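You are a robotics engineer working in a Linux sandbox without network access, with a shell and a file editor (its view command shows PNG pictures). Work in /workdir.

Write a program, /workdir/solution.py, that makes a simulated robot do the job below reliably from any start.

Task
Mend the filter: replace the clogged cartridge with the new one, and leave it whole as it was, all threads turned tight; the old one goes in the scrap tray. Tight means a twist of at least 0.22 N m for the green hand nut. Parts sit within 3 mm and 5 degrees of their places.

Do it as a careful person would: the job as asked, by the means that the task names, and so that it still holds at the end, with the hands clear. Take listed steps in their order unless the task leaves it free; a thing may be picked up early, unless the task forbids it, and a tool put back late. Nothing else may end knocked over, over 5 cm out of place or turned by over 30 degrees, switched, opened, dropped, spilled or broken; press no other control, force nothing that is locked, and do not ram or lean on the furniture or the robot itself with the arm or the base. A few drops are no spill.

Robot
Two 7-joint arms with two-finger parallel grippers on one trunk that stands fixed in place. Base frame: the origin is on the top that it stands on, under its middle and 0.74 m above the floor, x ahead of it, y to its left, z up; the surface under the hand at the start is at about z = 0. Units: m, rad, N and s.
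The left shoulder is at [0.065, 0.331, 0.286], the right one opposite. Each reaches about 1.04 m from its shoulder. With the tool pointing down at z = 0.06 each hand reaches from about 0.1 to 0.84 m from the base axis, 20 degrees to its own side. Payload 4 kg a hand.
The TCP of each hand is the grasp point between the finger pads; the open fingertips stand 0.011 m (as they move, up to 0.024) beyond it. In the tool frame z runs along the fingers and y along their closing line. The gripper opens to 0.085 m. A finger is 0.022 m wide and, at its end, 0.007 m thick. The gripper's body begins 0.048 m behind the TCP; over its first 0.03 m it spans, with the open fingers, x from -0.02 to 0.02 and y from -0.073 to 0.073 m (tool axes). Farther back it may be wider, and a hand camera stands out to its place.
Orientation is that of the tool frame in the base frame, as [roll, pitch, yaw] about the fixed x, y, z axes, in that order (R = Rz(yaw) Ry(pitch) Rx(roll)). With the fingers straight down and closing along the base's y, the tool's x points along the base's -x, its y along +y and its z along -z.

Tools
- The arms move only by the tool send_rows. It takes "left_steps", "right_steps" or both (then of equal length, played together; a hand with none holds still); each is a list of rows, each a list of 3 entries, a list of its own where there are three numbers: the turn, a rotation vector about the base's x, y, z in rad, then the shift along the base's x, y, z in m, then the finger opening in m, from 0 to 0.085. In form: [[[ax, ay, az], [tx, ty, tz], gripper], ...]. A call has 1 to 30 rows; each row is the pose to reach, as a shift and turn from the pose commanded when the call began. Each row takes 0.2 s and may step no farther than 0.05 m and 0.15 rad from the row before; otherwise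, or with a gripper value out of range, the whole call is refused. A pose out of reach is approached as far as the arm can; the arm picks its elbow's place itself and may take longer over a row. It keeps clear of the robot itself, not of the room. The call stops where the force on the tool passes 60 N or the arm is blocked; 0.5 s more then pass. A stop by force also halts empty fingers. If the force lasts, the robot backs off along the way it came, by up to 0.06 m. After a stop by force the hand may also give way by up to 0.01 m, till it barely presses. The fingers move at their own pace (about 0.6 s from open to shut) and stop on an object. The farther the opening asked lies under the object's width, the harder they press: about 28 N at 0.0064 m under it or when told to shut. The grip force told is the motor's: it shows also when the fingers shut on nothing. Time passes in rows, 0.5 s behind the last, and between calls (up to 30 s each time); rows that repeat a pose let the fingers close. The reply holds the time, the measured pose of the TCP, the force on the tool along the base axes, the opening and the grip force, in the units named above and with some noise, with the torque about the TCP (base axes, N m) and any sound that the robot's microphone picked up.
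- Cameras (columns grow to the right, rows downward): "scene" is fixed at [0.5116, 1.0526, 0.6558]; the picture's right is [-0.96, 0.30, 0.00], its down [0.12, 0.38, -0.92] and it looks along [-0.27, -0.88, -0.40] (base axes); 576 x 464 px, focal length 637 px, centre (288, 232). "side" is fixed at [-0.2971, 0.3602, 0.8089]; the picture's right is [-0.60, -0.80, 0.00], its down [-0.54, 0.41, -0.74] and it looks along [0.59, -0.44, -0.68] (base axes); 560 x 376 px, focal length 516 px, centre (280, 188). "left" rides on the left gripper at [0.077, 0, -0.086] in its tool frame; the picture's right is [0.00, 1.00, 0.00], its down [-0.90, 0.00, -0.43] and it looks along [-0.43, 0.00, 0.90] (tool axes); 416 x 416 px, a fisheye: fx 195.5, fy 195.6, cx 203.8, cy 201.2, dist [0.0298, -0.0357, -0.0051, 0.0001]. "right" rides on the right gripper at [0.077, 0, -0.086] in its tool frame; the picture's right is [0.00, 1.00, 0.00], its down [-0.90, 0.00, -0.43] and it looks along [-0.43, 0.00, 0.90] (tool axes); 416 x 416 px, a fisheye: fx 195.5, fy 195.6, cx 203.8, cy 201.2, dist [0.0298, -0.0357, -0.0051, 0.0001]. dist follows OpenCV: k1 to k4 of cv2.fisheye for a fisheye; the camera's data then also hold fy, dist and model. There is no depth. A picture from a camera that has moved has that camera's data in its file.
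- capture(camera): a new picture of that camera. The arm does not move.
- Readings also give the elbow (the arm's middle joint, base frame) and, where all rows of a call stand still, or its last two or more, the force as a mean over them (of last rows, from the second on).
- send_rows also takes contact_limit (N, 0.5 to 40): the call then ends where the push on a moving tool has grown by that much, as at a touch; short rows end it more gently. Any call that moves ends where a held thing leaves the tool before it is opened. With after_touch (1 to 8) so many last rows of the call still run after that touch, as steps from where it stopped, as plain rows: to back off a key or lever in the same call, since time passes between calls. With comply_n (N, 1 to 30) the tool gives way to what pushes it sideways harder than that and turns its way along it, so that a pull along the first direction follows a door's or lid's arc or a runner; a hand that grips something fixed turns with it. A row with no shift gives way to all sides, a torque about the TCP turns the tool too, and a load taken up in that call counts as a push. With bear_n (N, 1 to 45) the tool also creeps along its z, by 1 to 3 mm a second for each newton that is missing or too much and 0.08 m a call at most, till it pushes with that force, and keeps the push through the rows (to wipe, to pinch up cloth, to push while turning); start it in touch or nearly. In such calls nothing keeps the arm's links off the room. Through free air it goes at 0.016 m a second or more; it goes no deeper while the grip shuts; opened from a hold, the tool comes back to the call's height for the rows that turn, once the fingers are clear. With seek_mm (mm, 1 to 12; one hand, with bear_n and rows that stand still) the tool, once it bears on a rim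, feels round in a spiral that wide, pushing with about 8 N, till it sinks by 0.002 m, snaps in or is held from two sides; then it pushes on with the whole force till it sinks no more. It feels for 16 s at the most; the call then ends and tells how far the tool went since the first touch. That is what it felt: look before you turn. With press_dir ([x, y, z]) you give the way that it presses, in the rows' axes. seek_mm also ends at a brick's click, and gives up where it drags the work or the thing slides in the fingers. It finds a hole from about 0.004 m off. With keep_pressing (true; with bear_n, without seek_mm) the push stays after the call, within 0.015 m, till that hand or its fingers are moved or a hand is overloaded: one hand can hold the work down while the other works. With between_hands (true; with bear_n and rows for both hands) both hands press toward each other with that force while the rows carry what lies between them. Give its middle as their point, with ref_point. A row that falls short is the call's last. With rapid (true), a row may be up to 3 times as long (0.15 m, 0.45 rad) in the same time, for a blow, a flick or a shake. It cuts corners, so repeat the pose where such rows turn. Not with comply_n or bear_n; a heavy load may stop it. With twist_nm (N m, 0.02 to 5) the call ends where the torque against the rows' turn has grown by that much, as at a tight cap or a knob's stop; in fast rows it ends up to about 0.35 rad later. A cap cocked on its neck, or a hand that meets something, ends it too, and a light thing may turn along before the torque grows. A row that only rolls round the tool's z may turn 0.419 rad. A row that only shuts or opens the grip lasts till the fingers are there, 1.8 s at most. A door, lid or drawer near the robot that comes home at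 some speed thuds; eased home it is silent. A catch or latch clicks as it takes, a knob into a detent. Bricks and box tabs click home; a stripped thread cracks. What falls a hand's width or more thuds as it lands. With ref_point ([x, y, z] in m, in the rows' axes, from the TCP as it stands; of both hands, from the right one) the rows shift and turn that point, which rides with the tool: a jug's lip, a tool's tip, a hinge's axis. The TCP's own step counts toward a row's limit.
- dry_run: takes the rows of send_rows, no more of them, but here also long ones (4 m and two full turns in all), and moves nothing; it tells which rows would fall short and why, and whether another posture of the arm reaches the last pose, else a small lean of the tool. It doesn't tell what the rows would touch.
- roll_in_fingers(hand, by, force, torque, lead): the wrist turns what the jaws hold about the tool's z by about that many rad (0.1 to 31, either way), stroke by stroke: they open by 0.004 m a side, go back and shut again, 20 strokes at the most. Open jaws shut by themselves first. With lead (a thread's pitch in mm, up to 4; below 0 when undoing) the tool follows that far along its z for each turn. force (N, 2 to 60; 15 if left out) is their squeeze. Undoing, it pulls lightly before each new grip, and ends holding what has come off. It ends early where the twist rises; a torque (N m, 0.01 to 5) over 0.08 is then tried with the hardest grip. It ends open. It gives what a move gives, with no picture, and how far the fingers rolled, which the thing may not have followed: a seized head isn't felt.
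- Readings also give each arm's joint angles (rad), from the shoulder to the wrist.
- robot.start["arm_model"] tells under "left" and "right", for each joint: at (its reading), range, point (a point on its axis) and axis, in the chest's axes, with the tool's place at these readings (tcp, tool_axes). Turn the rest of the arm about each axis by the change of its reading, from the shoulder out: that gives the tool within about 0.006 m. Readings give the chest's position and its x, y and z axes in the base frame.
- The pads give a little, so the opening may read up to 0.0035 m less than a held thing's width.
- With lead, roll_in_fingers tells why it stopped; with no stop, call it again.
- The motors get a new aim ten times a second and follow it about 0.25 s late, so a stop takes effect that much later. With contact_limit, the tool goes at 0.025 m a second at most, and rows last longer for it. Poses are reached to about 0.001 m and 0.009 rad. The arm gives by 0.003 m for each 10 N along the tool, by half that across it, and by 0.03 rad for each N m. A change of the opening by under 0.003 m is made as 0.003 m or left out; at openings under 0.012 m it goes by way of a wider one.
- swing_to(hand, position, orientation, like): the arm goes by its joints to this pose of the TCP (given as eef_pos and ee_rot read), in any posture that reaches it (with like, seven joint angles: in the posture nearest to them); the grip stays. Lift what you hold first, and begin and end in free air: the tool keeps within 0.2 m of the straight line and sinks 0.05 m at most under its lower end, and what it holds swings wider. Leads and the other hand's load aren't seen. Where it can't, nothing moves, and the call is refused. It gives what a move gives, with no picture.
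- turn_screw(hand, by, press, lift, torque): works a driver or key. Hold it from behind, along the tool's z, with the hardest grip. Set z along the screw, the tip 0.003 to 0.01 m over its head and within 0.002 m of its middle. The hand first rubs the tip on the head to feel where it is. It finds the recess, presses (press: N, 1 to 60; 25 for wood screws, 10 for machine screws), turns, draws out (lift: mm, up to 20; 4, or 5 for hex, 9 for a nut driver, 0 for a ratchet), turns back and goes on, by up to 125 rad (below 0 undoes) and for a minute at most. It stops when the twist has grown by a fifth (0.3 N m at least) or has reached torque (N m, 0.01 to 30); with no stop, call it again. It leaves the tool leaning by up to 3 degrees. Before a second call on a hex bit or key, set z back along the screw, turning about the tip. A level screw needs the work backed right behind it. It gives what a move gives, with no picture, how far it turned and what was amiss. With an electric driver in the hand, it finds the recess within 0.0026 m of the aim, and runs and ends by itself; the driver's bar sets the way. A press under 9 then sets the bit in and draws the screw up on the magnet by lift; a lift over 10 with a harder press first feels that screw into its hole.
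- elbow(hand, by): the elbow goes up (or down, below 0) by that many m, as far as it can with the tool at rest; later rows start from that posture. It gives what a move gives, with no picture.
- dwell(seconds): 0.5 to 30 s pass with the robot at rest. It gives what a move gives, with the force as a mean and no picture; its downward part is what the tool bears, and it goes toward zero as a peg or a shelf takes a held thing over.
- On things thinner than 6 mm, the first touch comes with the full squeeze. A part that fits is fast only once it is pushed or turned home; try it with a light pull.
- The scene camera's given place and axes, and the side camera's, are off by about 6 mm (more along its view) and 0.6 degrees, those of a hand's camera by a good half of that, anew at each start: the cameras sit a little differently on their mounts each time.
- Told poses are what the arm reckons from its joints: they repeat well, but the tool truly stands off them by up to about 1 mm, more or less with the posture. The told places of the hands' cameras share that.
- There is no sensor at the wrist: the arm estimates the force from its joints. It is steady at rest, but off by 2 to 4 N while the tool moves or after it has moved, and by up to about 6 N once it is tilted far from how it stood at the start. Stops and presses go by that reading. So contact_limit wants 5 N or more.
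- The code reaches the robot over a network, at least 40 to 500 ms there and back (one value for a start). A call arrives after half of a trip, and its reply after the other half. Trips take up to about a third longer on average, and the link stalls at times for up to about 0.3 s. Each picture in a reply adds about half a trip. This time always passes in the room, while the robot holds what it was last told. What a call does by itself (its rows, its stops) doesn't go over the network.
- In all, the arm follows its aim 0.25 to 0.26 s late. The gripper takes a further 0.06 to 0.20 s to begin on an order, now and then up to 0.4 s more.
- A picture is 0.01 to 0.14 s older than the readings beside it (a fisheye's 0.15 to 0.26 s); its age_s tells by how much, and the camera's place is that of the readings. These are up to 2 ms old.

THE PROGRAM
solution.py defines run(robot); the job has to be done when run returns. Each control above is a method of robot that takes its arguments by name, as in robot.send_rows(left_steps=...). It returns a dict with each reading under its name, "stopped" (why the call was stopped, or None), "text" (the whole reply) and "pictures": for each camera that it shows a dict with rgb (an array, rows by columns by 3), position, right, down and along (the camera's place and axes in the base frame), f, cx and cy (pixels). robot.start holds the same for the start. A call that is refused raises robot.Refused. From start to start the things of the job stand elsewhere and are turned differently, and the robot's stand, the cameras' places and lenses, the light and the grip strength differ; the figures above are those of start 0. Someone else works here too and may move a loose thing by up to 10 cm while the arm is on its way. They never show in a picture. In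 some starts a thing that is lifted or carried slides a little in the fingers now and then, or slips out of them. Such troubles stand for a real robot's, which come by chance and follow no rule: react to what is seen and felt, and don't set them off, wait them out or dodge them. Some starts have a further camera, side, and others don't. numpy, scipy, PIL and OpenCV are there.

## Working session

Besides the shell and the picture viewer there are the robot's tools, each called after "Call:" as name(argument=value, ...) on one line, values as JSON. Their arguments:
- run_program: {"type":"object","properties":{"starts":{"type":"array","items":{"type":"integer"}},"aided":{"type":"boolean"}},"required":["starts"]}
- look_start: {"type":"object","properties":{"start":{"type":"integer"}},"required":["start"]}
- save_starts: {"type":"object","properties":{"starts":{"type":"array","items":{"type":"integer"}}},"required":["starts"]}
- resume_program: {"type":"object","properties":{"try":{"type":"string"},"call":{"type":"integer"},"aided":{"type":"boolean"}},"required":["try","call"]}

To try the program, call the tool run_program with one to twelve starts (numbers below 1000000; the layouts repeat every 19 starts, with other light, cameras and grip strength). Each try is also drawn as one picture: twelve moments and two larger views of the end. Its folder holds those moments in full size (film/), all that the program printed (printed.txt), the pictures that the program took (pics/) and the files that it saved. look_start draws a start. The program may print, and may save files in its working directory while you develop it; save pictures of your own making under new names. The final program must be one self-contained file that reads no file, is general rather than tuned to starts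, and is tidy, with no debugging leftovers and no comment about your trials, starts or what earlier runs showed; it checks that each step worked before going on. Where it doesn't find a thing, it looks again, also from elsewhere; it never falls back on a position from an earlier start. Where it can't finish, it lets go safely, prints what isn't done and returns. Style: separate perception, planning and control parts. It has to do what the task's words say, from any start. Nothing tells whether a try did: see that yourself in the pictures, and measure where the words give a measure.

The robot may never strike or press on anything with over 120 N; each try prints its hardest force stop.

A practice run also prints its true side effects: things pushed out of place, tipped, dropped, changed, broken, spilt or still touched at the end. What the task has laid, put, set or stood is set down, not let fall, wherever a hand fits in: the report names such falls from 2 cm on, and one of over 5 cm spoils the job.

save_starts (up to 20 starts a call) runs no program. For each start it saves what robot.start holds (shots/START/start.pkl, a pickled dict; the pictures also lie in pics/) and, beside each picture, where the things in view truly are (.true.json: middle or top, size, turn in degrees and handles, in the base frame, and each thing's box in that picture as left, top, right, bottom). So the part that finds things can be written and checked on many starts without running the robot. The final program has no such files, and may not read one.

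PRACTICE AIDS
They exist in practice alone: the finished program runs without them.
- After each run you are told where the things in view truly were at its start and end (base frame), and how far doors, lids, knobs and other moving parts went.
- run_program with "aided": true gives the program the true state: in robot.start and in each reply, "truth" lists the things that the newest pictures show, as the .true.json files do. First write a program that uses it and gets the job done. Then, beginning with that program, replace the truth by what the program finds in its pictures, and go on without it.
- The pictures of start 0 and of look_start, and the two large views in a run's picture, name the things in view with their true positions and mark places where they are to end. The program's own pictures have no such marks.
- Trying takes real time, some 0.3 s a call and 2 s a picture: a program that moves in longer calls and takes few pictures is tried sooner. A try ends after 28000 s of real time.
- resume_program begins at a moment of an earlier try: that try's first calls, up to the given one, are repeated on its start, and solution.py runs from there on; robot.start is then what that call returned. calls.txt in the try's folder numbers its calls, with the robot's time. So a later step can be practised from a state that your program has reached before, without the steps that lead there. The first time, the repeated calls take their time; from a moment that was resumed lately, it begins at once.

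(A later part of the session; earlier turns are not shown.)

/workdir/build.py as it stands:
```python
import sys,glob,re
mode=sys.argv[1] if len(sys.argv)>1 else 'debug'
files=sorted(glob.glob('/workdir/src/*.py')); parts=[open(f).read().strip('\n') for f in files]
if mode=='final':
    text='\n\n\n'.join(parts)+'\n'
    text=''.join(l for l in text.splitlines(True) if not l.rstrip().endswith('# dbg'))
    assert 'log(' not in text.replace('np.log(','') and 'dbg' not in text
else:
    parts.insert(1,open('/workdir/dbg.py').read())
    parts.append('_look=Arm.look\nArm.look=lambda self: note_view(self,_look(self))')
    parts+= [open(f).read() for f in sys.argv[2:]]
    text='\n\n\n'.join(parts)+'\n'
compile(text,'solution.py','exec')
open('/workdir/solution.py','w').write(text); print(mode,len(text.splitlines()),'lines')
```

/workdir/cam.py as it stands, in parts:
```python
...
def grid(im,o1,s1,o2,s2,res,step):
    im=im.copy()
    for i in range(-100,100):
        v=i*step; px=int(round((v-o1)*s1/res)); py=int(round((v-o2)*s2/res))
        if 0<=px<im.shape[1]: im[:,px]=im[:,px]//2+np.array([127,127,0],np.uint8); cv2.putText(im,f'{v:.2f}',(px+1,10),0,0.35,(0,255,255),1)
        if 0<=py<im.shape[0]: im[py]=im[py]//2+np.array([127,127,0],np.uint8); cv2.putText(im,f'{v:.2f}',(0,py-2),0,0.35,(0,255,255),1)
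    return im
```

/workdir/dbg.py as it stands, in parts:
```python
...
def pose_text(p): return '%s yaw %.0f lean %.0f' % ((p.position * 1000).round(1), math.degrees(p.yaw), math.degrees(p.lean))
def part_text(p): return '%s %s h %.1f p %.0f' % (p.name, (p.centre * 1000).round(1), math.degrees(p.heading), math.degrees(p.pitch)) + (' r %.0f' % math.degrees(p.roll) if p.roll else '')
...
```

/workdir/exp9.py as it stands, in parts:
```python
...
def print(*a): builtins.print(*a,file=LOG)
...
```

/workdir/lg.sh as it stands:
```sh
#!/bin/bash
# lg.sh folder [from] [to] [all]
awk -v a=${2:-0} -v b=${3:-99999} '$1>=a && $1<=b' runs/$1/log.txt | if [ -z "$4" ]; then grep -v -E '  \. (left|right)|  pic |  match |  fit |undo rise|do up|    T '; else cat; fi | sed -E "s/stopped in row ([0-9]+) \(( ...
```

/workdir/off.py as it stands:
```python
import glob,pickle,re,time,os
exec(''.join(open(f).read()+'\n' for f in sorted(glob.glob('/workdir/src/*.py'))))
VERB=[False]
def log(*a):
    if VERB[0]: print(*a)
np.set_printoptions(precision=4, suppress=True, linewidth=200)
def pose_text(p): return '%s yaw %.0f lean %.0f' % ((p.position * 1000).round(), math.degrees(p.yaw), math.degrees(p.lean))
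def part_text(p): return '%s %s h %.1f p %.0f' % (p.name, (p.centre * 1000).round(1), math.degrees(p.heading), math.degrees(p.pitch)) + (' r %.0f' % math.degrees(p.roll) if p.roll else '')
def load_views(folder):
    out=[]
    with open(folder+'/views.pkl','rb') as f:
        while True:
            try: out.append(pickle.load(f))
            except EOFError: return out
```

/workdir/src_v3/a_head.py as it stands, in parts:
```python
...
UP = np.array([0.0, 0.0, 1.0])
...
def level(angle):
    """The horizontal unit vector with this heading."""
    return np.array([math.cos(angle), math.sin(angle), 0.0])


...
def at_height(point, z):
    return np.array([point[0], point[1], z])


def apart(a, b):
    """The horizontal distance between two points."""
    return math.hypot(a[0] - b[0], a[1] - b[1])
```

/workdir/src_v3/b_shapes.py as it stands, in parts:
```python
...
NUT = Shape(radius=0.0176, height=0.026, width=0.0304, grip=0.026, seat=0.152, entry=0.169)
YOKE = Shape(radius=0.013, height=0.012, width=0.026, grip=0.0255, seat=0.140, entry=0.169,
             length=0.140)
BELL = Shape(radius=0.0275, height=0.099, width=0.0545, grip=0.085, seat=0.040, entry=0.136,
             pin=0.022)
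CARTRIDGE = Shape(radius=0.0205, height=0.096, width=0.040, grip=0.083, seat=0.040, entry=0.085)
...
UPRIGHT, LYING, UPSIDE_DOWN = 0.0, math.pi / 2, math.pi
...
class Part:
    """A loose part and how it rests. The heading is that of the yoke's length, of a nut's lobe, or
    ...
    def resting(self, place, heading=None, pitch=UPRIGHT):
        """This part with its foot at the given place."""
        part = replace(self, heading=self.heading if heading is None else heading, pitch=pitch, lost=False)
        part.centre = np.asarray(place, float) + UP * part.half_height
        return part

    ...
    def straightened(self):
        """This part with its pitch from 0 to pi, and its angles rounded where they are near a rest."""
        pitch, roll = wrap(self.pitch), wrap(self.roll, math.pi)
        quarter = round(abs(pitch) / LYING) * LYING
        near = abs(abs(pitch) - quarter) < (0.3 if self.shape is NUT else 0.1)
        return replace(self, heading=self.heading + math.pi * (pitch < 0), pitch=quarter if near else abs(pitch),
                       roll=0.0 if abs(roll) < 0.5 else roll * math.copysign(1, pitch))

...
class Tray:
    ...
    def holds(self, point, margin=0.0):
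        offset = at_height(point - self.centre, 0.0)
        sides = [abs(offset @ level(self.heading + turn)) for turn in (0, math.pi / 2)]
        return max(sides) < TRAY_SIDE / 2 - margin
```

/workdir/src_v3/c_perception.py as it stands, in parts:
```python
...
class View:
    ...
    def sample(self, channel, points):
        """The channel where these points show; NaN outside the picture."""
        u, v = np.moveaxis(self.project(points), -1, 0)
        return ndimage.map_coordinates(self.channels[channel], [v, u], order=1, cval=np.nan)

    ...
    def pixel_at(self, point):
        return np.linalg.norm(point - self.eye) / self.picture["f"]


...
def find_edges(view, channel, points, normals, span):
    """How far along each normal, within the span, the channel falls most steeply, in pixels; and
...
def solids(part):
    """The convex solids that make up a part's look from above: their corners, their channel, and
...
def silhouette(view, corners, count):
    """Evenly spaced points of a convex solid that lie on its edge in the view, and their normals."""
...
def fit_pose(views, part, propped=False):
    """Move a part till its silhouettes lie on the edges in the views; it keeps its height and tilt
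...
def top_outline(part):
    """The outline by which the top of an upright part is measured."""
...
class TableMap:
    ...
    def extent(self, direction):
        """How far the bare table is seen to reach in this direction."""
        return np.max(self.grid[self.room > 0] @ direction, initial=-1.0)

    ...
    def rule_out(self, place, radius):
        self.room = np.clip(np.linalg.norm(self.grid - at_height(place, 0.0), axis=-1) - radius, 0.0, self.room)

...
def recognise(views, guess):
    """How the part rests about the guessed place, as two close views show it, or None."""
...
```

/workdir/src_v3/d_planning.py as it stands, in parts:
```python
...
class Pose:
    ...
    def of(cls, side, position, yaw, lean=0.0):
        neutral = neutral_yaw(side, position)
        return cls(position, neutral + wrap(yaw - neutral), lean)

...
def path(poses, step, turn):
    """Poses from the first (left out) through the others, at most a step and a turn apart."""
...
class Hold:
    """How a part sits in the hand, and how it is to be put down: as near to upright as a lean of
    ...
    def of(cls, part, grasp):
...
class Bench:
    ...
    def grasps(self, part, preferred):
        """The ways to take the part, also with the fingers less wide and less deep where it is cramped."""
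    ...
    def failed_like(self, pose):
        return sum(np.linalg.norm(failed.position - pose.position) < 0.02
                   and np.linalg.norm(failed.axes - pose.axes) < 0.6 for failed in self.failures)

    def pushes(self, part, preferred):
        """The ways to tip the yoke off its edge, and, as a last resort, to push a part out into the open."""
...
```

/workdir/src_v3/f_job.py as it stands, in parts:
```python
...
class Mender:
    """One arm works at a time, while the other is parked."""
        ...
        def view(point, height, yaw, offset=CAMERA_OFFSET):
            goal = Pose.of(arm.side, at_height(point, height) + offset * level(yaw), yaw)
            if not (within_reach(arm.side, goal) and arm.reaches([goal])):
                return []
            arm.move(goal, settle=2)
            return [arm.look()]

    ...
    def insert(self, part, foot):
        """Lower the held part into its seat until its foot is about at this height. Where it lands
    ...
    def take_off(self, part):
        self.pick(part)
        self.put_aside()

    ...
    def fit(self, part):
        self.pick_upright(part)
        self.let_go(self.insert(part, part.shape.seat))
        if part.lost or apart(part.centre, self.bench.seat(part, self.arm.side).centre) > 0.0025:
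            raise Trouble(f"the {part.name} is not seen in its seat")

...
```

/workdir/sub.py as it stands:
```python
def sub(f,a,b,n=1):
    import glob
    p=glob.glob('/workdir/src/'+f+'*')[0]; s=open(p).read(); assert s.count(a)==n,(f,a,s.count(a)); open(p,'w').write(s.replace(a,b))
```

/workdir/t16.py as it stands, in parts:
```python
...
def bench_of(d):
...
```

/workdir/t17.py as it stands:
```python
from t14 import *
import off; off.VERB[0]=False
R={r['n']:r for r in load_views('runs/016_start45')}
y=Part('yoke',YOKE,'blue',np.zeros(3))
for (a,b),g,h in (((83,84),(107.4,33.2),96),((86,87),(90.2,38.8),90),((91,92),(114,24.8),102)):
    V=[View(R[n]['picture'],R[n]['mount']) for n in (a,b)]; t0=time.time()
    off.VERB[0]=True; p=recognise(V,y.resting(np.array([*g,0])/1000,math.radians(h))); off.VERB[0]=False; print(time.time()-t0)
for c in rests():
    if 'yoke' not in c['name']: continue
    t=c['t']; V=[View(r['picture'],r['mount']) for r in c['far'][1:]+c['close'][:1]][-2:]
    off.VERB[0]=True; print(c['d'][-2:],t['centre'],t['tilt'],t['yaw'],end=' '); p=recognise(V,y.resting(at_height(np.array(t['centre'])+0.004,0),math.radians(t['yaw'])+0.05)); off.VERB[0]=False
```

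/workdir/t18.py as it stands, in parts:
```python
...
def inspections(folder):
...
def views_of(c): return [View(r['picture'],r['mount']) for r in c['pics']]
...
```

View /workdir/v/a.png

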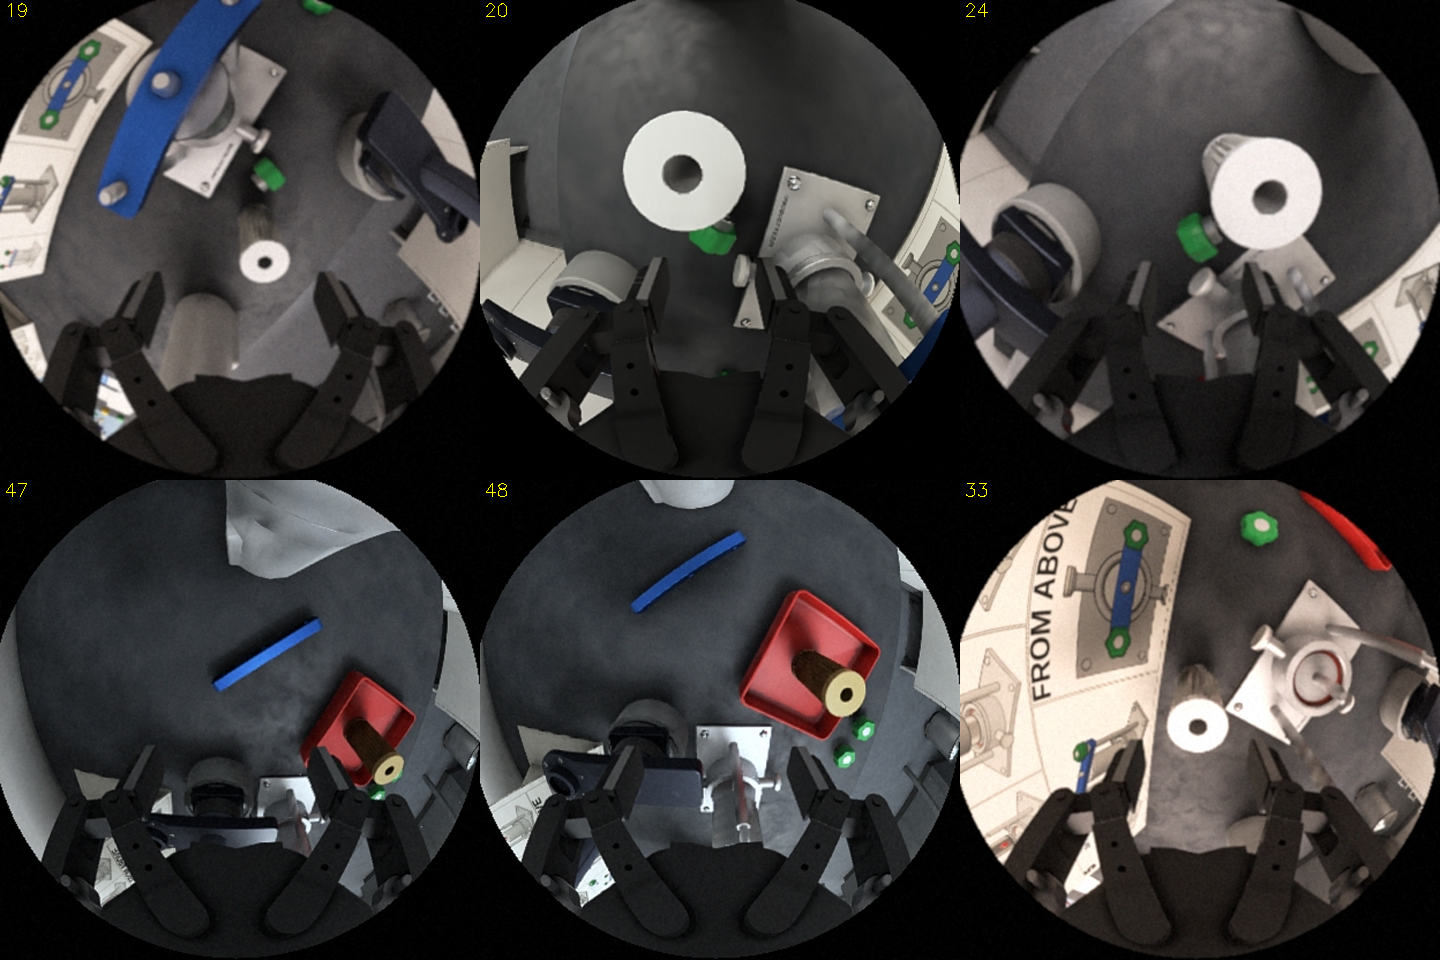

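```bash
cd /workdir && cat > t24.py <<'EOF'
from t18 import *
c=[c for c in inspections('runs/022_start36') if c['pics'][0]['n']==47][0]
V=views_of(c); g=c['guess']; foot=at_height(g.centre,g.foot)
for lift,tilt,roll in [(0.005,0,0),(0.005,0,1.1),(0.005,0,-1.1),(0.007,0,1.57),(0.03,0,1.1)]:
    s,p=fit_pose(V,replace(g,centre=g.centre+lift*UP,pitch=tilt,roll=roll),True); print(lift,roll,'%.2f'%s,part_text(p),'foot %.1f'%(p.foot*1000),[round(fit_pose([v],p)[0],2) for v in V])
p=Part('yoke',YOKE,'blue',np.array([0.056,0.2,0.013]),math.radians(34),0,math.pi/2)
print([fit_pose([v],p)[0] for v in V],fit_pose(V,p))
for v in V:
    corners,ch,n=solids(p)[0]; pts,nr=silhouette(v,corners,n); px=v.pixel_at(p.centre)
    print((v.sample(ch,pts-2*px*nr)-v.sample(ch,pts+2*px*nr)).round(1)); print(find_edges(v,ch,pts,nr,0.004)[0].round(1))
EOF
python t24.py
```

```text
0.005 0 0.10 yoke [ 54.1 198.7  19.4] h 34.3 p 1 r -8 foot 10.6 [np.float32(0.14), np.float32(0.1)]
0.005 1.1 0.10 yoke [ 54.5 199.1  21.2] h 34.3 p 1 r 33 foot 8.2 [np.float32(0.14), np.float32(0.1)]
0.005 -1.1 0.12 yoke [ 55.6 200.   19.8] h 34.6 p 2 r -25 foot 6.9 [np.float32(0.09), np.float32(0.13)]
0.007 1.57 0.90 yoke [ 56.7 200.3  19.5] h 34.4 p 0 r 88 foot 5.9 [np.float32(0.91), np.float32(0.9)]
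0.03 1.1 0.14 yoke [ 55.7 199.7  20.5] h 34.2 p 0 r 32 foot 8.3 [np.float32(0.13), np.float32(0.08)]
[np.float32(0.9166667), np.float32(0.9375)] (np.float32(0.641552), Part(name='yoke', shape=Shape(radius=0.013, height=0.012, width=0.026, grip=0.0255, seat=0.14, entry=0.169, pin=0.0, length=0.14), colour='blue', centre=array([0.0567, 0.1998, 0.013 ]), heading=np.float64(0.6000321594419011), pitch=np.float64(0.0), roll=np.float64(1.5707963267948966), stud=None, lost=False))
[0.7 0.5 0.8 0.8 0.8 0.9 0.8 0.8 0.8 0.8 0.8 0.8 0.8 0.8 0.7 0.8 0.7 0.8 0.8 0.8 0.8 0.8 0.8 0.1 0.6 0.3 0.3 0.4 0.5 0.3 0.4 0.4 0.4 0.3 0.4 0.4 0.6 0.5 0.4 0.4 0.5 0.4 0.4 0.4 0.4 0.7 0.5 0.7]
[-1.3 -1.4 -0.7 -0.3 -0.1  0.   0.   0.1  0.4  0.4  0.5  0.6  0.5  0.6  0.7  1.1  0.9  0.7  0.6  0.7  0.8  0.7  0.3 -2.  -1.5 -2.1 -2.  -2.  -1.8 -2.1 -2.1 -2.1 -2.2 -2.2 -2.1 -2.3 -1.3 -2.  -2.1
 -2.1 -2.1 -2.1 -2.2 -1.8 -1.8 -0.8 -1.6  0. ]
[0.6 0.8 0.8 0.7 0.8 0.8 0.8 0.7 0.8 0.7 0.7 0.7 0.8 0.8 0.8 0.8 0.8 0.8 0.7 0.8 0.7 0.4 0.5 0.5 0.7 0.7 0.7 0.7 0.6 0.8 0.6 0.6 0.7 0.6 0.8 0.7 0.5 0.5 0.6 0.6 0.6 0.6 0.6 0.6 0.5 0.7 0.5 0.6]
[ 0.1  1.   1.3  1.3  1.3  1.2  1.1  0.9  0.9  0.7  1.1  0.7  0.4  0.8  0.9  0.8  0.5  0.9  0.   0.6  0.  -0.9 -1.4 -1.1 -0.5 -0.7 -0.8 -1.  -1.2 -1.  -1.2 -1.  -1.  -1.4 -0.6 -0.6 -1.2 -1.6 -1.
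 -1.  -1.6 -1.5 -1.3 -1.2 -1.1 -0.7 -1.5 -1.3]
```

```bash
cd /workdir && t=$(grep "found no way" runs/022_start20/log.txt | head -1 | awk '{print $1}'); ./lg.sh 022_start20 $(python -c "print($t-12)") $(python -c "print($t+12)") all | grep -v -E "match|fit |  T " | uniq -f1 | cut -c1-210; t=$(grep "did not close" runs/022_start20/log.txt | head -1 | awk '{print $1}'); ./lg.sh 022_start20 $(python -c "print($t-25)") $(python -c "print($t+1)") all | grep -v -E "match|fit |  pic" | uniq -f1 | cut -c1-170
```

```text
 549.5         . left [294.6 419.6 330.2] yaw 315 lean -56 gap 41.5 gf 43.3 F [1.7, 0.4, 1.0] tw -0.140 elb [-0.11  0.44  0.65] q7 -1.206  
 549.5 TROUBLE the left arm refused a move: it found no way there; nothing moved
 549.5     dry left hand would fall short: row 4, 5, 6, 7, 8, 9 (row 4: joint 1, 6 at its end (1 is at the shoulder); short by 0.007 m and 0.07 rad; another posture of the arm reaches the la
 549.5     dry left hand would fall short: row 5, 6, 7, 8, 9 (row 5: joint 4 at its end (1 is at the shoulder); short by 0.063 m and 3.386 rad; another posture of the arm reaches the last po
 549.5     dry left hand would fall short: row 4, 5, 6 (row 4: joint 6 at its end (1 is at the shoulder); short by 0.041 m and 0.384 rad; another posture of the arm reaches the last pose)
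 549.5     dry left hand would fall short: row 4, 5, 6, 7, 8, 9 (row 4: joint 1, 6 at its end (1 is at the shoulder); short by 0.007 m and 0.052 rad; another posture of the arm reaches the l
 549.5   go a free spot left cost 3.57 [ 198.9 -284.7   52.2] yaw 225 lean -56 3
 556.1         . left [294.9 420.4 329.6] yaw 315 lean -56 gap 41.5 gf 42.4 F [1.1, -0.5, 1.1] tw -0.030 elb [-0.11  0.44  0.65] q7 -1.206  
 556.1     elbow [-0.112  0.442  0.654]
 557.7         . left [294.9 420.2 329.5] yaw 315 lean -56 gap 41.5 gf 43.0 F [1.3, 1.1, 2.1] tw -0.250 elb [-0.01  0.39  0.7 ] q7 -0.876  
 696.3         . left [225.5 506.7 169.8] yaw 240 lean -0 gap 85.3 gf 0.0 F [0.1, -0.6, 1.8] tw -0.080 elb [0.03 0.4  0.7 ] q7 -0.534  
 696.3         T mailer right front ear [0.021, 0.786, 0.002] yaw None tilt None
 696.3         T mailer back wall [0.187, 0.9, 0.002] yaw None tilt None
 696.3   go a lookout left cost 0.10 [307.7 534.8 170. ] yaw 210 lean 0 3
 697.7         . left [225.7 507.  211.2] yaw 240 lean -0 gap 85.3 gf 0.0 F [-0.2, 1.0, 1.0] tw -0.200 elb [0.05 0.32 0.71] q7 -0.201  
 700.1         . left [307.9 534.1 170.1] yaw 210 lean 0 gap 85.3 gf 0.1 F [-0.4, -0.5, 1.2] tw -0.090 elb [0.06 0.51 0.67] q7 -0.41  
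 700.1       recognise 1.00 new cartridge [320.4 571.9  20. ] h 89.9 p 90
 700.1   found new cartridge [320.4 571.9  20. ] h 89.9 p 90
 700.1   go the new cartridge left cost 0.34 [320.4 592.5  26.4] yaw 90 lean -34 3
 704.1         . left [307.3 533.9 269.2] yaw 210 lean 0 gap 85.3 gf 0.1 F [-0.1, 1.8, 1.4] tw -0.230 elb [0.02 0.45 0.69] q7 -0.201  
 704.1     elbow [0.025  0.4458 0.6892]
 706.0         . left [307.6 534.4 269.7] yaw 210 lean -0 gap 85.3 gf 0.1 F [0.1, -0.3, 2.3] tw -0.180 elb [0.06 0.38 0.7 ] q7 0.054  
 710.7         . left [320.6 592.2 174.1] yaw 90 lean -35 gap 60.5 gf 0.0 F [-0.9, 0.2, 1.3] tw -0.170 elb [0.13 0.48 0.67] q7 0.789  
 711.9         . left [320.2 592.7 142.3] yaw 90 lean -35 gap 60.5 gf 0.1 F [1.2, 0.2, 1.8] tw 0.000 elb [0.16 0.51 0.65] q7 0.634  
 711.9       pose 0.99
 711.9   sight new cartridge [320.4 571.9  20. ] h 269.9 p 90 -> new cartridge [320.3 573.   20. ] h 269.8 p 90
 716.7         . left [320.6 593.8  45.7] yaw 90 lean -35 gap 60.5 gf 0.1 F [-0.7, 1.3, 2.6] tw -0.070 elb [0.26 0.57 0.57] q7 0.22  
 716.7         T new cartridge [0.317, 0.49, 0.02] yaw 0.0 tilt 90
 718.1         . left [320.6 592.8  26.9] yaw 90 lean -34 gap 60.5 gf 0.0 F [-0.5, 1.5, 2.7] tw -0.160 elb [0.27 0.58 0.55] q7 0.166  
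 719.1         . left [320.6 594.6  26.2] yaw 90 lean -35 gap 60.5 gf 0.1 F [-0.9, 0.3, 2.3] tw -0.190 elb [0.28 0.58 0.55] q7 0.157  
 720.3         . left [320.6 594.5  26.2] yaw 90 lean -35 gap 30.5 gf 0.0 F [-1.0, 0.3, 2.3] tw -0.190 elb [0.28 0.58 0.55] q7 0.157  
 720.3 TROUBLE the fingers did not close on the new cartridge
```

```bash
cd /workdir && cat > /tmp/e6.py <<'EOF'
from sub import sub
# A: walls
sub('c', '''        """How far the bare table is seen to reach in this direction."""
        return np.max(self.grid[self.room > 0] @ direction, initial=-1.0)
''', '''        """How far the bare table is seen to reach in this direction, ahead of the arms' columns."""
        return np.max(self.grid[(self.room > 0) & (self.grid[..., 0] > 0.15)] @ direction, initial=-1.0)
''')
sub('c', '''        """Whether the bare table is seen to reach farther than the point, every way."""
        return all(self.extent(way) > point @ way for way in (level(turn * math.pi / 2) for turn in range(4)))
''', '''        """Whether the point is ahead of the robot, and the bare table is seen to reach farther."""
        return point[0] > -0.05 and all(self.extent(way) > point @ way for way in np.array([[1, 0, 0], [0, 1, 0], [0, -1, 0]]))
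''')
# B: farther view
sub('f', '''            high += view(centre + [0.06, -0.2 * sign, 0], 0.36, math.pi)
''', '''            for yaw in (math.pi, sign * math.pi / 2):
                high += view(centre + [0.06, -0.2 * sign, 0], 0.36, yaw)
''')
# C: yoke on edge
sub('c', '''        rests = [guess.resting(foot + shift * guess.line, guess.heading + turn, guess.pitch)
                 for shift in (0.0, 0.012, -0.012) for turn in ((0.0, math.pi) if shape.pin else (0.0,))]
''', '''        turns = (0.0, math.pi) if shape.pin else (0.0,)
        rolls = (0.0, 1.1, -1.1, math.pi / 2) if shape is YOKE else (0.0,)
        rests = [replace(guess, roll=roll).resting(foot + shift * guess.line, guess.heading + turn, guess.pitch)
                 for shift, turn, roll in itertools.product((0.0, 0.012, -0.012), turns, rolls)]
''')
sub('c', '''        for rest, (lift, tilt), roll in itertools.product(rests, props, (0.0, 1.1, -1.1) if shape is YOKE else (0.0,)):
            start = replace(rest, centre=rest.centre + lift * UP, pitch=rest.pitch + tilt, roll=roll)
            share, part = fit_pose(views, start, True)
            if guess.foot - 0.01 < part.foot < guess.foot + 0.05:
                fits.append((share - 0.1 - 0.03 * abs(part.roll), part.straightened()))
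    share, part = max(fits, key=lambda fit: fit[0])
''', '''        for rest, (lift, tilt) in itertools.product(rests, props):
            start = replace(rest, centre=rest.centre + lift * UP, pitch=rest.pitch + tilt)
            share, part = fit_pose(views, start, True)
            if guess.foot - 0.01 < part.foot < guess.foot + 0.05:
                fits.append((share - 0.1, part.straightened()))
    share, part = max(fits, key=lambda fit: fit[0] - 0.05 * bool(fit[1].roll))
''')
# D: half hidden, end to end
sub('c', '''        return seen if share > 0.5 else None
    outline = top_outline(part)''', '''        half_hidden = share > 0.3 and apart(seen.centre, part.centre) < 0.004
        return seen if share > 0.5 else part if half_hidden else None
    outline = top_outline(part)''')
sub('e', '''        return -0.003 < self.gap - part.width < 0.012
''', '''        return (-0.003 if part.upright else -0.0065) < self.gap - part.width < 0.012
''')
# E: end grasps, blockers
sub('d', '''        alongs = (0.0,) if fitted or part.looks_round else (0.004,) if shape is NUT else (0.0, 0.025, -0.025)
''', '''        end = (shape.length or shape.height) / 2 - 0.012
        alongs = (0.0,) if fitted or part.looks_round else (0.004,) if shape is NUT else (0.0, 0.025, -0.025, end, -end)
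''')
sub('d', '''        return cost + 2 * self.failed_like(grasp)
''', '''        return cost + 2 * (abs(along) > 0.03) + 2 * self.failed_like(grasp)
''')
sub('d', '''    def puts(self, hold, side, place, yaws):''', '''    def blocker(self, part):
        """The nearest loose part on the table that keeps the hands from this one, or None."""
        others = [other for other in self.parts if other is not part and not other.lost
                  and other.foot < 0.01 and not self.tray.holds(other.centre)]
        for other in sorted(others, key=lambda other: apart(other.centre, part.centre))[:2]:
            other.lost = True
            freed = any(option.cost < math.inf for option in self.grasps(part, None) + self.pushes(part, None))
            other.lost = False
            if freed and self.grasps(other, None):
                return other
        return None

    def puts(self, hold, side, place, yaws):''')
EOF
PYTHONPATH=. python /tmp/e6.py; cat > t25.py <<'EOF'
from t16 import *
import warnings; warnings.simplefilter('ignore')
def show(b,p):
    t0=time.time(); O=sorted([o for o in b.grasps(p,'left')+b.pushes(p,'left') if o.cost<math.inf],key=lambda o:o.cost); print(len(O),'%.1fs'%(time.time()-t0))
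    for o in O[:4]:
        H=Hold.of(o.rest,o.pose); print('%.2f'%o.cost,o.side,pose_text(o.pose),o.push,'-> lean %.0f pitch %.0f'%(math.degrees(H.lean),math.degrees(H.pitch)))
    x=b.blocker(p); print('blocker',x and x.name)
b=bench_of('runs/022_start23')
p=Part('new',CARTRIDGE,'light',np.array([0.0746,-0.0028,0.0205]),math.radians(102.8),LYING)
B=Part('bell',BELL,'light',np.array([0.114,-0.121,0.0495])); Y=Part('yoke',YOKE,'blue',np.array([0.244,0.155,0.006]),math.radians(-45))
b.parts=[p,B,Y]; show(b,p); B.lost=True; show(b,p)
EOF
python t25.py; python t17.py | tail -22; python - <<'EOF'
import sys; sys.path.insert(0,'/workdir')
from t18 import *
off.VERB[0]=False
L=[]; off.log=lambda *a: L.append(a)
for f in ('022_start36','016_start41','016_start44','016_start55','017_start105','017_start99','018_start45','022_start22'):
    for c in inspections('runs/'+f)[:8]:
        if c['guess'].shape is not YOKE: continue
        tr=[t for r in c['pics'] for t in r['truth'] or [] if t['name']=='clamp yoke']
        L.clear(); t0=time.time(); recognise(views_of(c),c['guess']); s=[a for a in L if 'recognise' in a[0]][0]
        print(f,' '.join(s).strip(),'| was',c.get('line','-')[-42:],'| true',tr and (tr[0]['centre'],tr[0]['tilt']),'%.1f'%(time.time()-t0))
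EOF
```

```text
0 1.0s
blocker bell
10 1.5s
1.68 left [ 82. -31.  27.] yaw 117 lean -34 None -> lean 56 pitch 0
3.27 left [ 84. -42.  27.] yaw 103 lean -34 None -> lean 56 pitch 0
3.70 left [ 85. -42.  27.] yaw 117 lean -34 None -> lean 56 pitch 0
4.83 left [ 82. -31.  27.] yaw 117 lean -34 None -> lean -34 pitch 90
blocker yoke
      fit blue agree 1.00 swell 0.7 px 2.02
44 [0.361, -0.119, 0.006] 180 -59.0       recognise 0.99 yoke [ 360.9 -118.3    6. ] h -58.8 p 0
      match yoke 1.0 [ 360.9 -118.3   12. ]
      fit blue agree 1.00 swell 0.5 px 2.00
45 [0.374, -0.182, 0.006] 0 -33.0       recognise 0.99 yoke [ 374.7 -182.2    6. ] h -32.8 p 0
      match yoke 1.0 [ 374.7 -182.2   12. ]
      fit blue agree 1.00 swell 0.4 px 2.01
47 [0.166, -0.143, 0.006] 0 -59.0       recognise 1.00 yoke [ 164.2 -142.8    6. ] h -58.8 p 0
      match yoke 1.0 [ 164.2 -142.8   12. ]
      fit blue agree 1.00 swell 1.3 px 1.96
48 [0.067, 0.023, 0.006] 0 -96.0       recognise 0.77 yoke [66.2 23.2  6. ] h -96.2 p 0
      match yoke 0.95 [66.2 26.  12. ]
      fit blue agree 1.00 swell 1.7 px 2.13
50 [0.283, -0.161, 0.006] 0 -82.0       recognise 1.00 yoke [ 284.9 -163.1    6. ] h -82.1 p 0
      match yoke 1.0 [ 284.9 -163.1   12. ]
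      fit blue agree 1.00 swell 0.9 px 1.98
53 [0.119, -0.159, 0.014] 59 6.0       recognise 0.92 yoke [ 119.6 -159.9    6. ] h 6.2 p 0
      match yoke 1.0 [ 118.2 -159.9   12. ]
      fit blue agree 1.00 swell 0.0 px 1.92
55 [0.27, -0.034, 0.006] 180 96.0       recognise 0.98 yoke [270. -34.   6.] h 95.7 p 0
      match yoke 1.0 [270. -34.  12.]
      fit blue agree 1.00 swell 1.1 px 2.06
022_start36 recognise 0.82 yoke [ 55.1 199.2  19.6] h 34.5 p 0 r 88 | was - | true ([0.056, 0.2, 0.013], 90) 3.1
022_start36 recognise 0.21 yoke [278.3  26.9  13. ] h 93.7 p 0 r 90 | was - | true ([0.056, 0.2, 0.013], 90) 3.5
022_start36 recognise 0.17 yoke [205.9  -2.2  18. ] h -21.8 p 9 | was - | true ([0.056, 0.2, 0.013], 90) 3.1
022_start36 recognise 0.18 yoke [234.1  67.1   6. ] h 144.5 p 0 | was - | true ([0.056, 0.2, 0.013], 90) 3.1
022_start36 recognise 0.11 yoke [286.2  51.    6. ] h 85.3 p 0 | was - | true ([0.056, 0.2, 0.013], 90) 2.7
022_start36 recognise 0.14 yoke [297.8 -13.2   6. ] h 148.8 p 0 | was - | true ([0.056, 0.2, 0.013], 90) 3.1
016_start41 recognise 0.81 yoke [189.8 -30.4 146. ] h 90.3 p 0 | was  found yoke [189.7 -30.4 146. ] h 90.3 p 0 | true ([0.189, -0.031, 0.146], 0) 2.8
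016_start41 recognise 0.82 yoke [190.3 -30.6 146. ] h 90.0 p 0 | was  found yoke [190.3 -30.5 146. ] h 90.2 p 0 | true ([0.189, -0.031, 0.146], 0) 2.3
016_start41 recognise 0.80 yoke [190.1 -30.3 146. ] h 89.8 p 0 | was  found yoke [190.1 -30.3 146. ] h 89.8 p 0 | true ([0.189, -0.031, 0.146], 0) 2.5
016_start41 recognise 0.79 yoke [190.6 -30.3 146. ] h 89.9 p 0 | was  found yoke [190.7 -30.5 146. ] h 90.1 p 0 | true ([0.19, -0.03, 0.146], 0) 2.7
016_start41 recognise 0.81 yoke [189.9 -30.3 146. ] h 89.7 p 0 | was  found yoke [190.  -30.4 146. ] h 89.8 p 0 | true ([0.189, -0.031, 0.146], 0) 2.6
016_start44 recognise 0.87 yoke [365.6 108.8   6. ] h 132.3 p 0 | was found yoke [365.1 108.6   6. ] h 131.9 p 0 | true ([0.366, 0.109, 0.006], 0) 0.6
016_start44 recognise 0.95 yoke [365.7 109.2   6. ] h 132.4 p 0 | was found yoke [365.4 109.2   6. ] h 132.2 p 0 | true ([0.366, 0.109, 0.006], 0) 0.6
016_start44 recognise 0.96 yoke [365.9 109.1   6. ] h 132.3 p 0 | was found yoke [365.8 109.1   6. ] h 132.2 p 0 | true ([0.366, 0.109, 0.006], 0) 0.5
016_start55 recognise 0.95 yoke [319.9  -9.5   6. ] h 88.8 p 0 | was  found yoke [319.8  -9.3   6. ] h 88.8 p 0 | true ([0.32, -0.009, 0.006], 180) 0.5
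016_start55 recognise 0.96 yoke [324.  -9.   6.] h 87.9 p 0 | was  found yoke [323.8  -9.    6. ] h 87.8 p 0 | true ([0.324, -0.008, 0.006], 180) 0.4
017_start105 recognise 0.95 yoke [ 331.5 -324.5    6. ] h 8.3 p 0 | was ound yoke [ 331.5 -325.     6. ] h 8.2 p 0 | true [] 0.7
017_start105 recognise 0.95 yoke [ 399.6 -363.7    6. ] h 6.9 p 0 | was ound yoke [ 399.7 -364.3    6. ] h 6.9 p 0 | true [] 0.5
017_start105 recognise 0.96 yoke [ 401.2 -361.4    6. ] h 175.9 p 0 | was nd yoke [ 401.3 -361.9    6. ] h 175.7 p 0 | true [] 0.5
017_start99 recognise 0.75 yoke [188.5  20.3 146. ] h 90.1 p 0 | was  found yoke [187.9  20.4 146. ] h 90.4 p 0 | true [] 2.4
017_start99 recognise 0.75 yoke [189.2  18.9 146. ] h 90.5 p 0 | was  found yoke [189.1  18.7 146. ] h 90.7 p 0 | true [] 2.7
017_start99 recognise 0.81 yoke [189.1  18.8 146. ] h 90.4 p 0 | was 2   found yoke [189.  19. 146.] h 90.7 p 0 | true [] 2.2
017_start99 recognise 0.80 yoke [188.5  19.5 146. ] h 90.2 p 0 | was  found yoke [188.4  19.9 146. ] h 90.4 p 0 | true [] 2.8
017_start99 recognise 0.86 yoke [182.4  19.8 146. ] h 90.1 p 0 | was  found yoke [182.2  20.9 146. ] h 90.2 p 0 | true [] 0.6
018_start45 recognise 0.76 yoke [115.3  30.4  39.9] h 100.9 p 18 r -89 | was - | true ([0.115, 0.03, 0.032], 90) 2.9
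018_start45 recognise 0.78 yoke [114.6  30.9  38.4] h 100.1 p 17 r 90 | was oke [114.5  30.3  37.5] h 100.2 p 17 r -89 | true ([0.115, 0.03, 0.032], 90) 3.1
018_start45 recognise 0.82 yoke [263.2 143.5  19.1] h 271.4 p 0 r 89 | was  yoke [262.7 145.4  17.1] h 271.4 p 0 r 87 | true ([0.263, 0.145, 0.013], 90) 3.1
018_start45 recognise 0.95 yoke [247.5 144.6   6. ] h 91.7 p 0 | was  found yoke [247.8 144.7   6. ] h 91.7 p 0 | true ([0.247, 0.145, 0.006], 180) 0.8
022_start22 recognise 0.92 yoke [302.7 190.5   6. ] h 145.7 p 0 | was found yoke [302.2 191.4   6. ] h 145.8 p 0 | true ([0.304, 0.191, 0.006], 0) 0.7
```

```bash
cd /workdir && cat > /tmp/e7.py <<'EOF'
from sub import sub
sub('d', '''    def blocker(self, part):
        """The nearest loose part on the table that keeps the hands from this one, or None."""
        others = [other for other in self.parts if other is not part and not other.lost
                  and other.foot < 0.01 and not self.tray.holds(other.centre)]
        for other in sorted(others, key=lambda other: apart(other.centre, part.centre))[:2]:
            other.lost = True
            freed = any(option.cost < math.inf for option in self.grasps(part, None) + self.pushes(part, None))
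            other.lost = False
            if freed and self.grasps(other, None):
                return other
        return None
''', '''    def ways_to_get(self, part, preferred):
        options = self.grasps(part, preferred) + self.pushes(part, preferred)
        return [option for option in options if option.cost < math.inf]

    def blocker(self, part):
        """The nearest loose part on the table that keeps the hands from this one, or None."""
        loose = [other for other in self.parts if other is not part and not other.lost
                 and other.foot < 0.01 and not self.tray.holds(other.centre)]
        for other in sorted(loose, key=lambda other: apart(other.centre, part.centre)):
            cleared = copy(self)
            cleared.parts = [kept for kept in self.parts if kept is not other]
            if cleared.ways_to_get(part, None) and self.grasps(other, None):
                return other
        return None
''')
sub('a', '''from contextlib import suppress
''', '''from contextlib import suppress
from copy import copy
''')
sub('f', '''        A part that cannot be taken as it rests is pushed first."""
''', '''        A part that cannot be taken as it rests is pushed first, or its neighbour is put aside."""
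''')
sub('f', '''            options = self.bench.grasps(part, self.main) + self.bench.pushes(part, self.main)
''', '''            options = self.bench.ways_to_get(part, self.main)
            blocker = None if options else self.bench.blocker(part)
            if blocker:
                self.bench.table.rule_out(blocker.centre, 0.07)
                self.take_off(blocker)
                continue
''')
EOF
PYTHONPATH=. python /tmp/e7.py; cat > hooks/survey.py <<'EOF'
_steps0=Mender.steps
Mender.steps=lambda self: _steps0(self)[:1]
EOF
python build.py debug hooks/survey.py
```

```text
debug 1738 lines
```

Call:
run_program(starts=[36,27,33,23,21,34], aided=true)

```text
start 36: the program ran to its end; ended at 115 s after 52 calls; force stops 0; side effects: none; picture: runs/023_start36/film.png
truly, at the start (base frame, m): new cartridge middle [0.135, -0.212, 0.048], turned 41.0 degrees; filter bell middle [0.111, -0.07, 0.101], turned 90.0 degrees; clamp yoke middle [0.111, -0.07, 0.146], turned 90.0 degrees; green hand nut middle [0.111, -0.126, 0.165], turned 90.0 degrees; green hand nut middle [0.111, -0.014, 0.165], turned 90.0 degrees; scrap tray top [0.199, 0.096, 0.004], turned -115.0 degrees; label middle [0.155, -0.575, 0.075], turned 90.0 degrees; label feeder middle [0.11, -0.575, 0.038], turned 90.0 degrees; mailer right inner wall middle [0.196, -0.712, 0.002], turned to 0.0 degrees (shut 90.0, open 0.0); mailer right front ear middle [0.279, -0.786, 0.002], turned to -0.0 degrees (shut 90.0, open 0.0)
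truly, at the end (base frame, m): new cartridge middle [0.135, -0.212, 0.048], turned 41.0 degrees; filter bell middle [0.111, -0.07, 0.101], turned 90.0 degrees; clamp yoke middle [0.111, -0.07, 0.146], turned 90.0 degrees; green hand nut middle [0.111, -0.126, 0.165], turned 90.0 degrees; green hand nut middle [0.111, -0.014, 0.165], turned 90.0 degrees; scrap tray top [0.199, 0.096, 0.004], turned -115.0 degrees
truly, parts that move: mailer right inner wall turns from 90 (shut) to 0 (open) degrees: 0 at the start, 0 to 0 on the way, 0 at the end; mailer right front ear turns from 90 (shut) to 0 (open) degrees: -0 at the start, -0 to -0 on the way, -0 at the end
The filter is mended.

start 27: the program ran to its end; ended at 94 s after 52 calls; force stops 0; side effects: none; picture: runs/023_start27/film.png
truly, at the start (base frame, m): new cartridge middle [0.157, -0.246, 0.048], turned 153.0 degrees; filter bell middle [0.111, -0.07, 0.101], turned 90.0 degrees; clamp yoke middle [0.111, -0.07, 0.146], turned 90.0 degrees; green hand nut middle [0.111, -0.126, 0.165], turned 90.0 degrees; green hand nut middle [0.111, -0.014, 0.165], turned 90.0 degrees; scrap tray top [0.181, 0.138, 0.004], turned -113.0 degrees; label middle [0.155, -0.575, 0.075], turned 90.0 degrees
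truly, at the end (base frame, m): new cartridge middle [0.157, -0.246, 0.048], turned 153.0 degrees; filter bell middle [0.111, -0.07, 0.101], turned 90.0 degrees; clamp yoke middle [0.111, -0.07, 0.146], turned 90.0 degrees; green hand nut middle [0.111, -0.126, 0.165], turned 90.0 degrees; green hand nut middle [0.111, -0.014, 0.165], turned 90.0 degrees; scrap tray top [0.181, 0.138, 0.004], turned -113.0 degrees
The filter is mended.

start 33: the program ran to its end; ended at 113 s after 53 calls; force stops 0; side effects: none; picture: runs/023_start33/film.png
truly, at the start (base frame, m): new cartridge middle [0.057, 0.237, 0.048], turned 146.0 degrees; filter bell middle [0.189, 0.07, 0.101], turned -90.0 degrees; clamp yoke middle [0.189, 0.07, 0.146], turned -90.0 degrees; green hand nut middle [0.189, 0.126, 0.165], turned -90.0 degrees; green hand nut middle [0.189, 0.014, 0.165], turned -90.0 degrees; scrap tray top [0.225, -0.172, 0.004], turned 82.0 degrees; filter leaflet middle [0.393, 0.228, 0.133], turned -71.0 degrees
truly, at the end (base frame, m): new cartridge middle [0.057, 0.237, 0.048], turned 146.0 degrees; filter bell middle [0.189, 0.07, 0.101], turned -90.0 degrees; clamp yoke middle [0.189, 0.07, 0.146], turned -90.0 degrees; green hand nut middle [0.189, 0.126, 0.165], turned -90.0 degrees; green hand nut middle [0.189, 0.014, 0.165], turned -90.0 degrees; scrap tray top [0.225, -0.172, 0.004], turned 82.0 degrees
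The filter is mended.

start 23: the program ran to its end; ended at 107 s after 55 calls; force stops 0; side effects: none; picture: runs/023_start23/film.png
truly, at the start (base frame, m): new cartridge middle [0.089, 0.076, 0.048], turned 141.0 degrees; filter bell middle [0.189, 0.02, 0.101], turned -90.0 degrees; clamp yoke middle [0.189, 0.02, 0.146], turned -90.0 degrees; green hand nut middle [0.189, 0.076, 0.165], turned -90.0 degrees; green hand nut middle [0.189, -0.036, 0.165], turned -90.0 degrees; scrap tray top [0.203, -0.202, 0.004], turned 118.0 degrees; filter leaflet middle [0.421, 0.179, 0.133], turned -88.0 degrees; scrap tray middle [0.203, -0.202, 0.018], turned -62.0 degrees
truly, at the end (base frame, m): new cartridge middle [0.089, 0.076, 0.048], turned 141.0 degrees; filter bell middle [0.189, 0.02, 0.101], turned -90.0 degrees; clamp yoke middle [0.189, 0.02, 0.146], turned -90.0 degrees; green hand nut middle [0.189, 0.076, 0.165], turned -90.0 degrees; green hand nut middle [0.189, -0.036, 0.165], turned -90.0 degrees; scrap tray top [0.203, -0.202, 0.004], turned 118.0 degrees
The filter is mended.

start 21: the program ran to its end; ended at 105 s after 55 calls; force stops 0; side effects: none; picture: runs/023_start21/film.png
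truly, at the start (base frame, m): new cartridge middle [0.228, 0.16, 0.048], turned -36.0 degrees; filter bell middle [0.139, 0.02, 0.101], turned -90.0 degrees; clamp yoke middle [0.139, 0.02, 0.146], turned -90.0 degrees; green hand nut middle [0.139, 0.076, 0.165], turned -90.0 degrees; green hand nut middle [0.139, -0.036, 0.165], turned -90.0 degrees; scrap tray top [0.269, -0.095, 0.004], turned 89.0 degrees; filter leaflet middle [0.428, 0.256, 0.133], turned -86.0 degrees
truly, at the end (base frame, m): new cartridge middle [0.228, 0.16, 0.048], turned -36.0 degrees; filter bell middle [0.139, 0.02, 0.101], turned -90.0 degrees; clamp yoke middle [0.139, 0.02, 0.146], turned -90.0 degrees; green hand nut middle [0.139, 0.076, 0.165], turned -90.0 degrees; green hand nut middle [0.139, -0.036, 0.165], turned -90.0 degrees; scrap tray top [0.269, -0.095, 0.004], turned 89.0 degrees
The filter is mended.

start 34: the program ran to its end; ended at 108 s after 55 calls; force stops 0; side effects: none; picture: runs/023_start34/film.png
truly, at the start (base frame, m): new cartridge middle [0.218, 0.196, 0.048], turned -93.0 degrees; filter bell middle [0.189, -0.03, 0.101], turned -90.0 degrees; clamp yoke middle [0.189, -0.03, 0.146], turned -90.0 degrees; green hand nut middle [0.189, 0.026, 0.165], turned -90.0 degrees; green hand nut middle [0.189, -0.086, 0.165], turned -90.0 degrees; scrap tray top [0.294, -0.255, 0.004], turned 88.0 degrees; filter leaflet middle [0.437, 0.134, 0.133], turned -82.0 degrees; scrap tray middle [0.294, -0.255, 0.018], turned -92.0 degrees
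truly, at the end (base frame, m): new cartridge middle [0.218, 0.196, 0.048], turned -93.0 degrees; filter bell middle [0.189, -0.03, 0.101], turned -90.0 degrees; clamp yoke middle [0.189, -0.03, 0.146], turned -90.0 degrees; green hand nut middle [0.189, 0.026, 0.165], turned -90.0 degrees; green hand nut middle [0.189, -0.086, 0.165], turned -90.0 degrees; scrap tray top [0.294, -0.255, 0.004], turned 88.0 degrees
The filter is mended.
```

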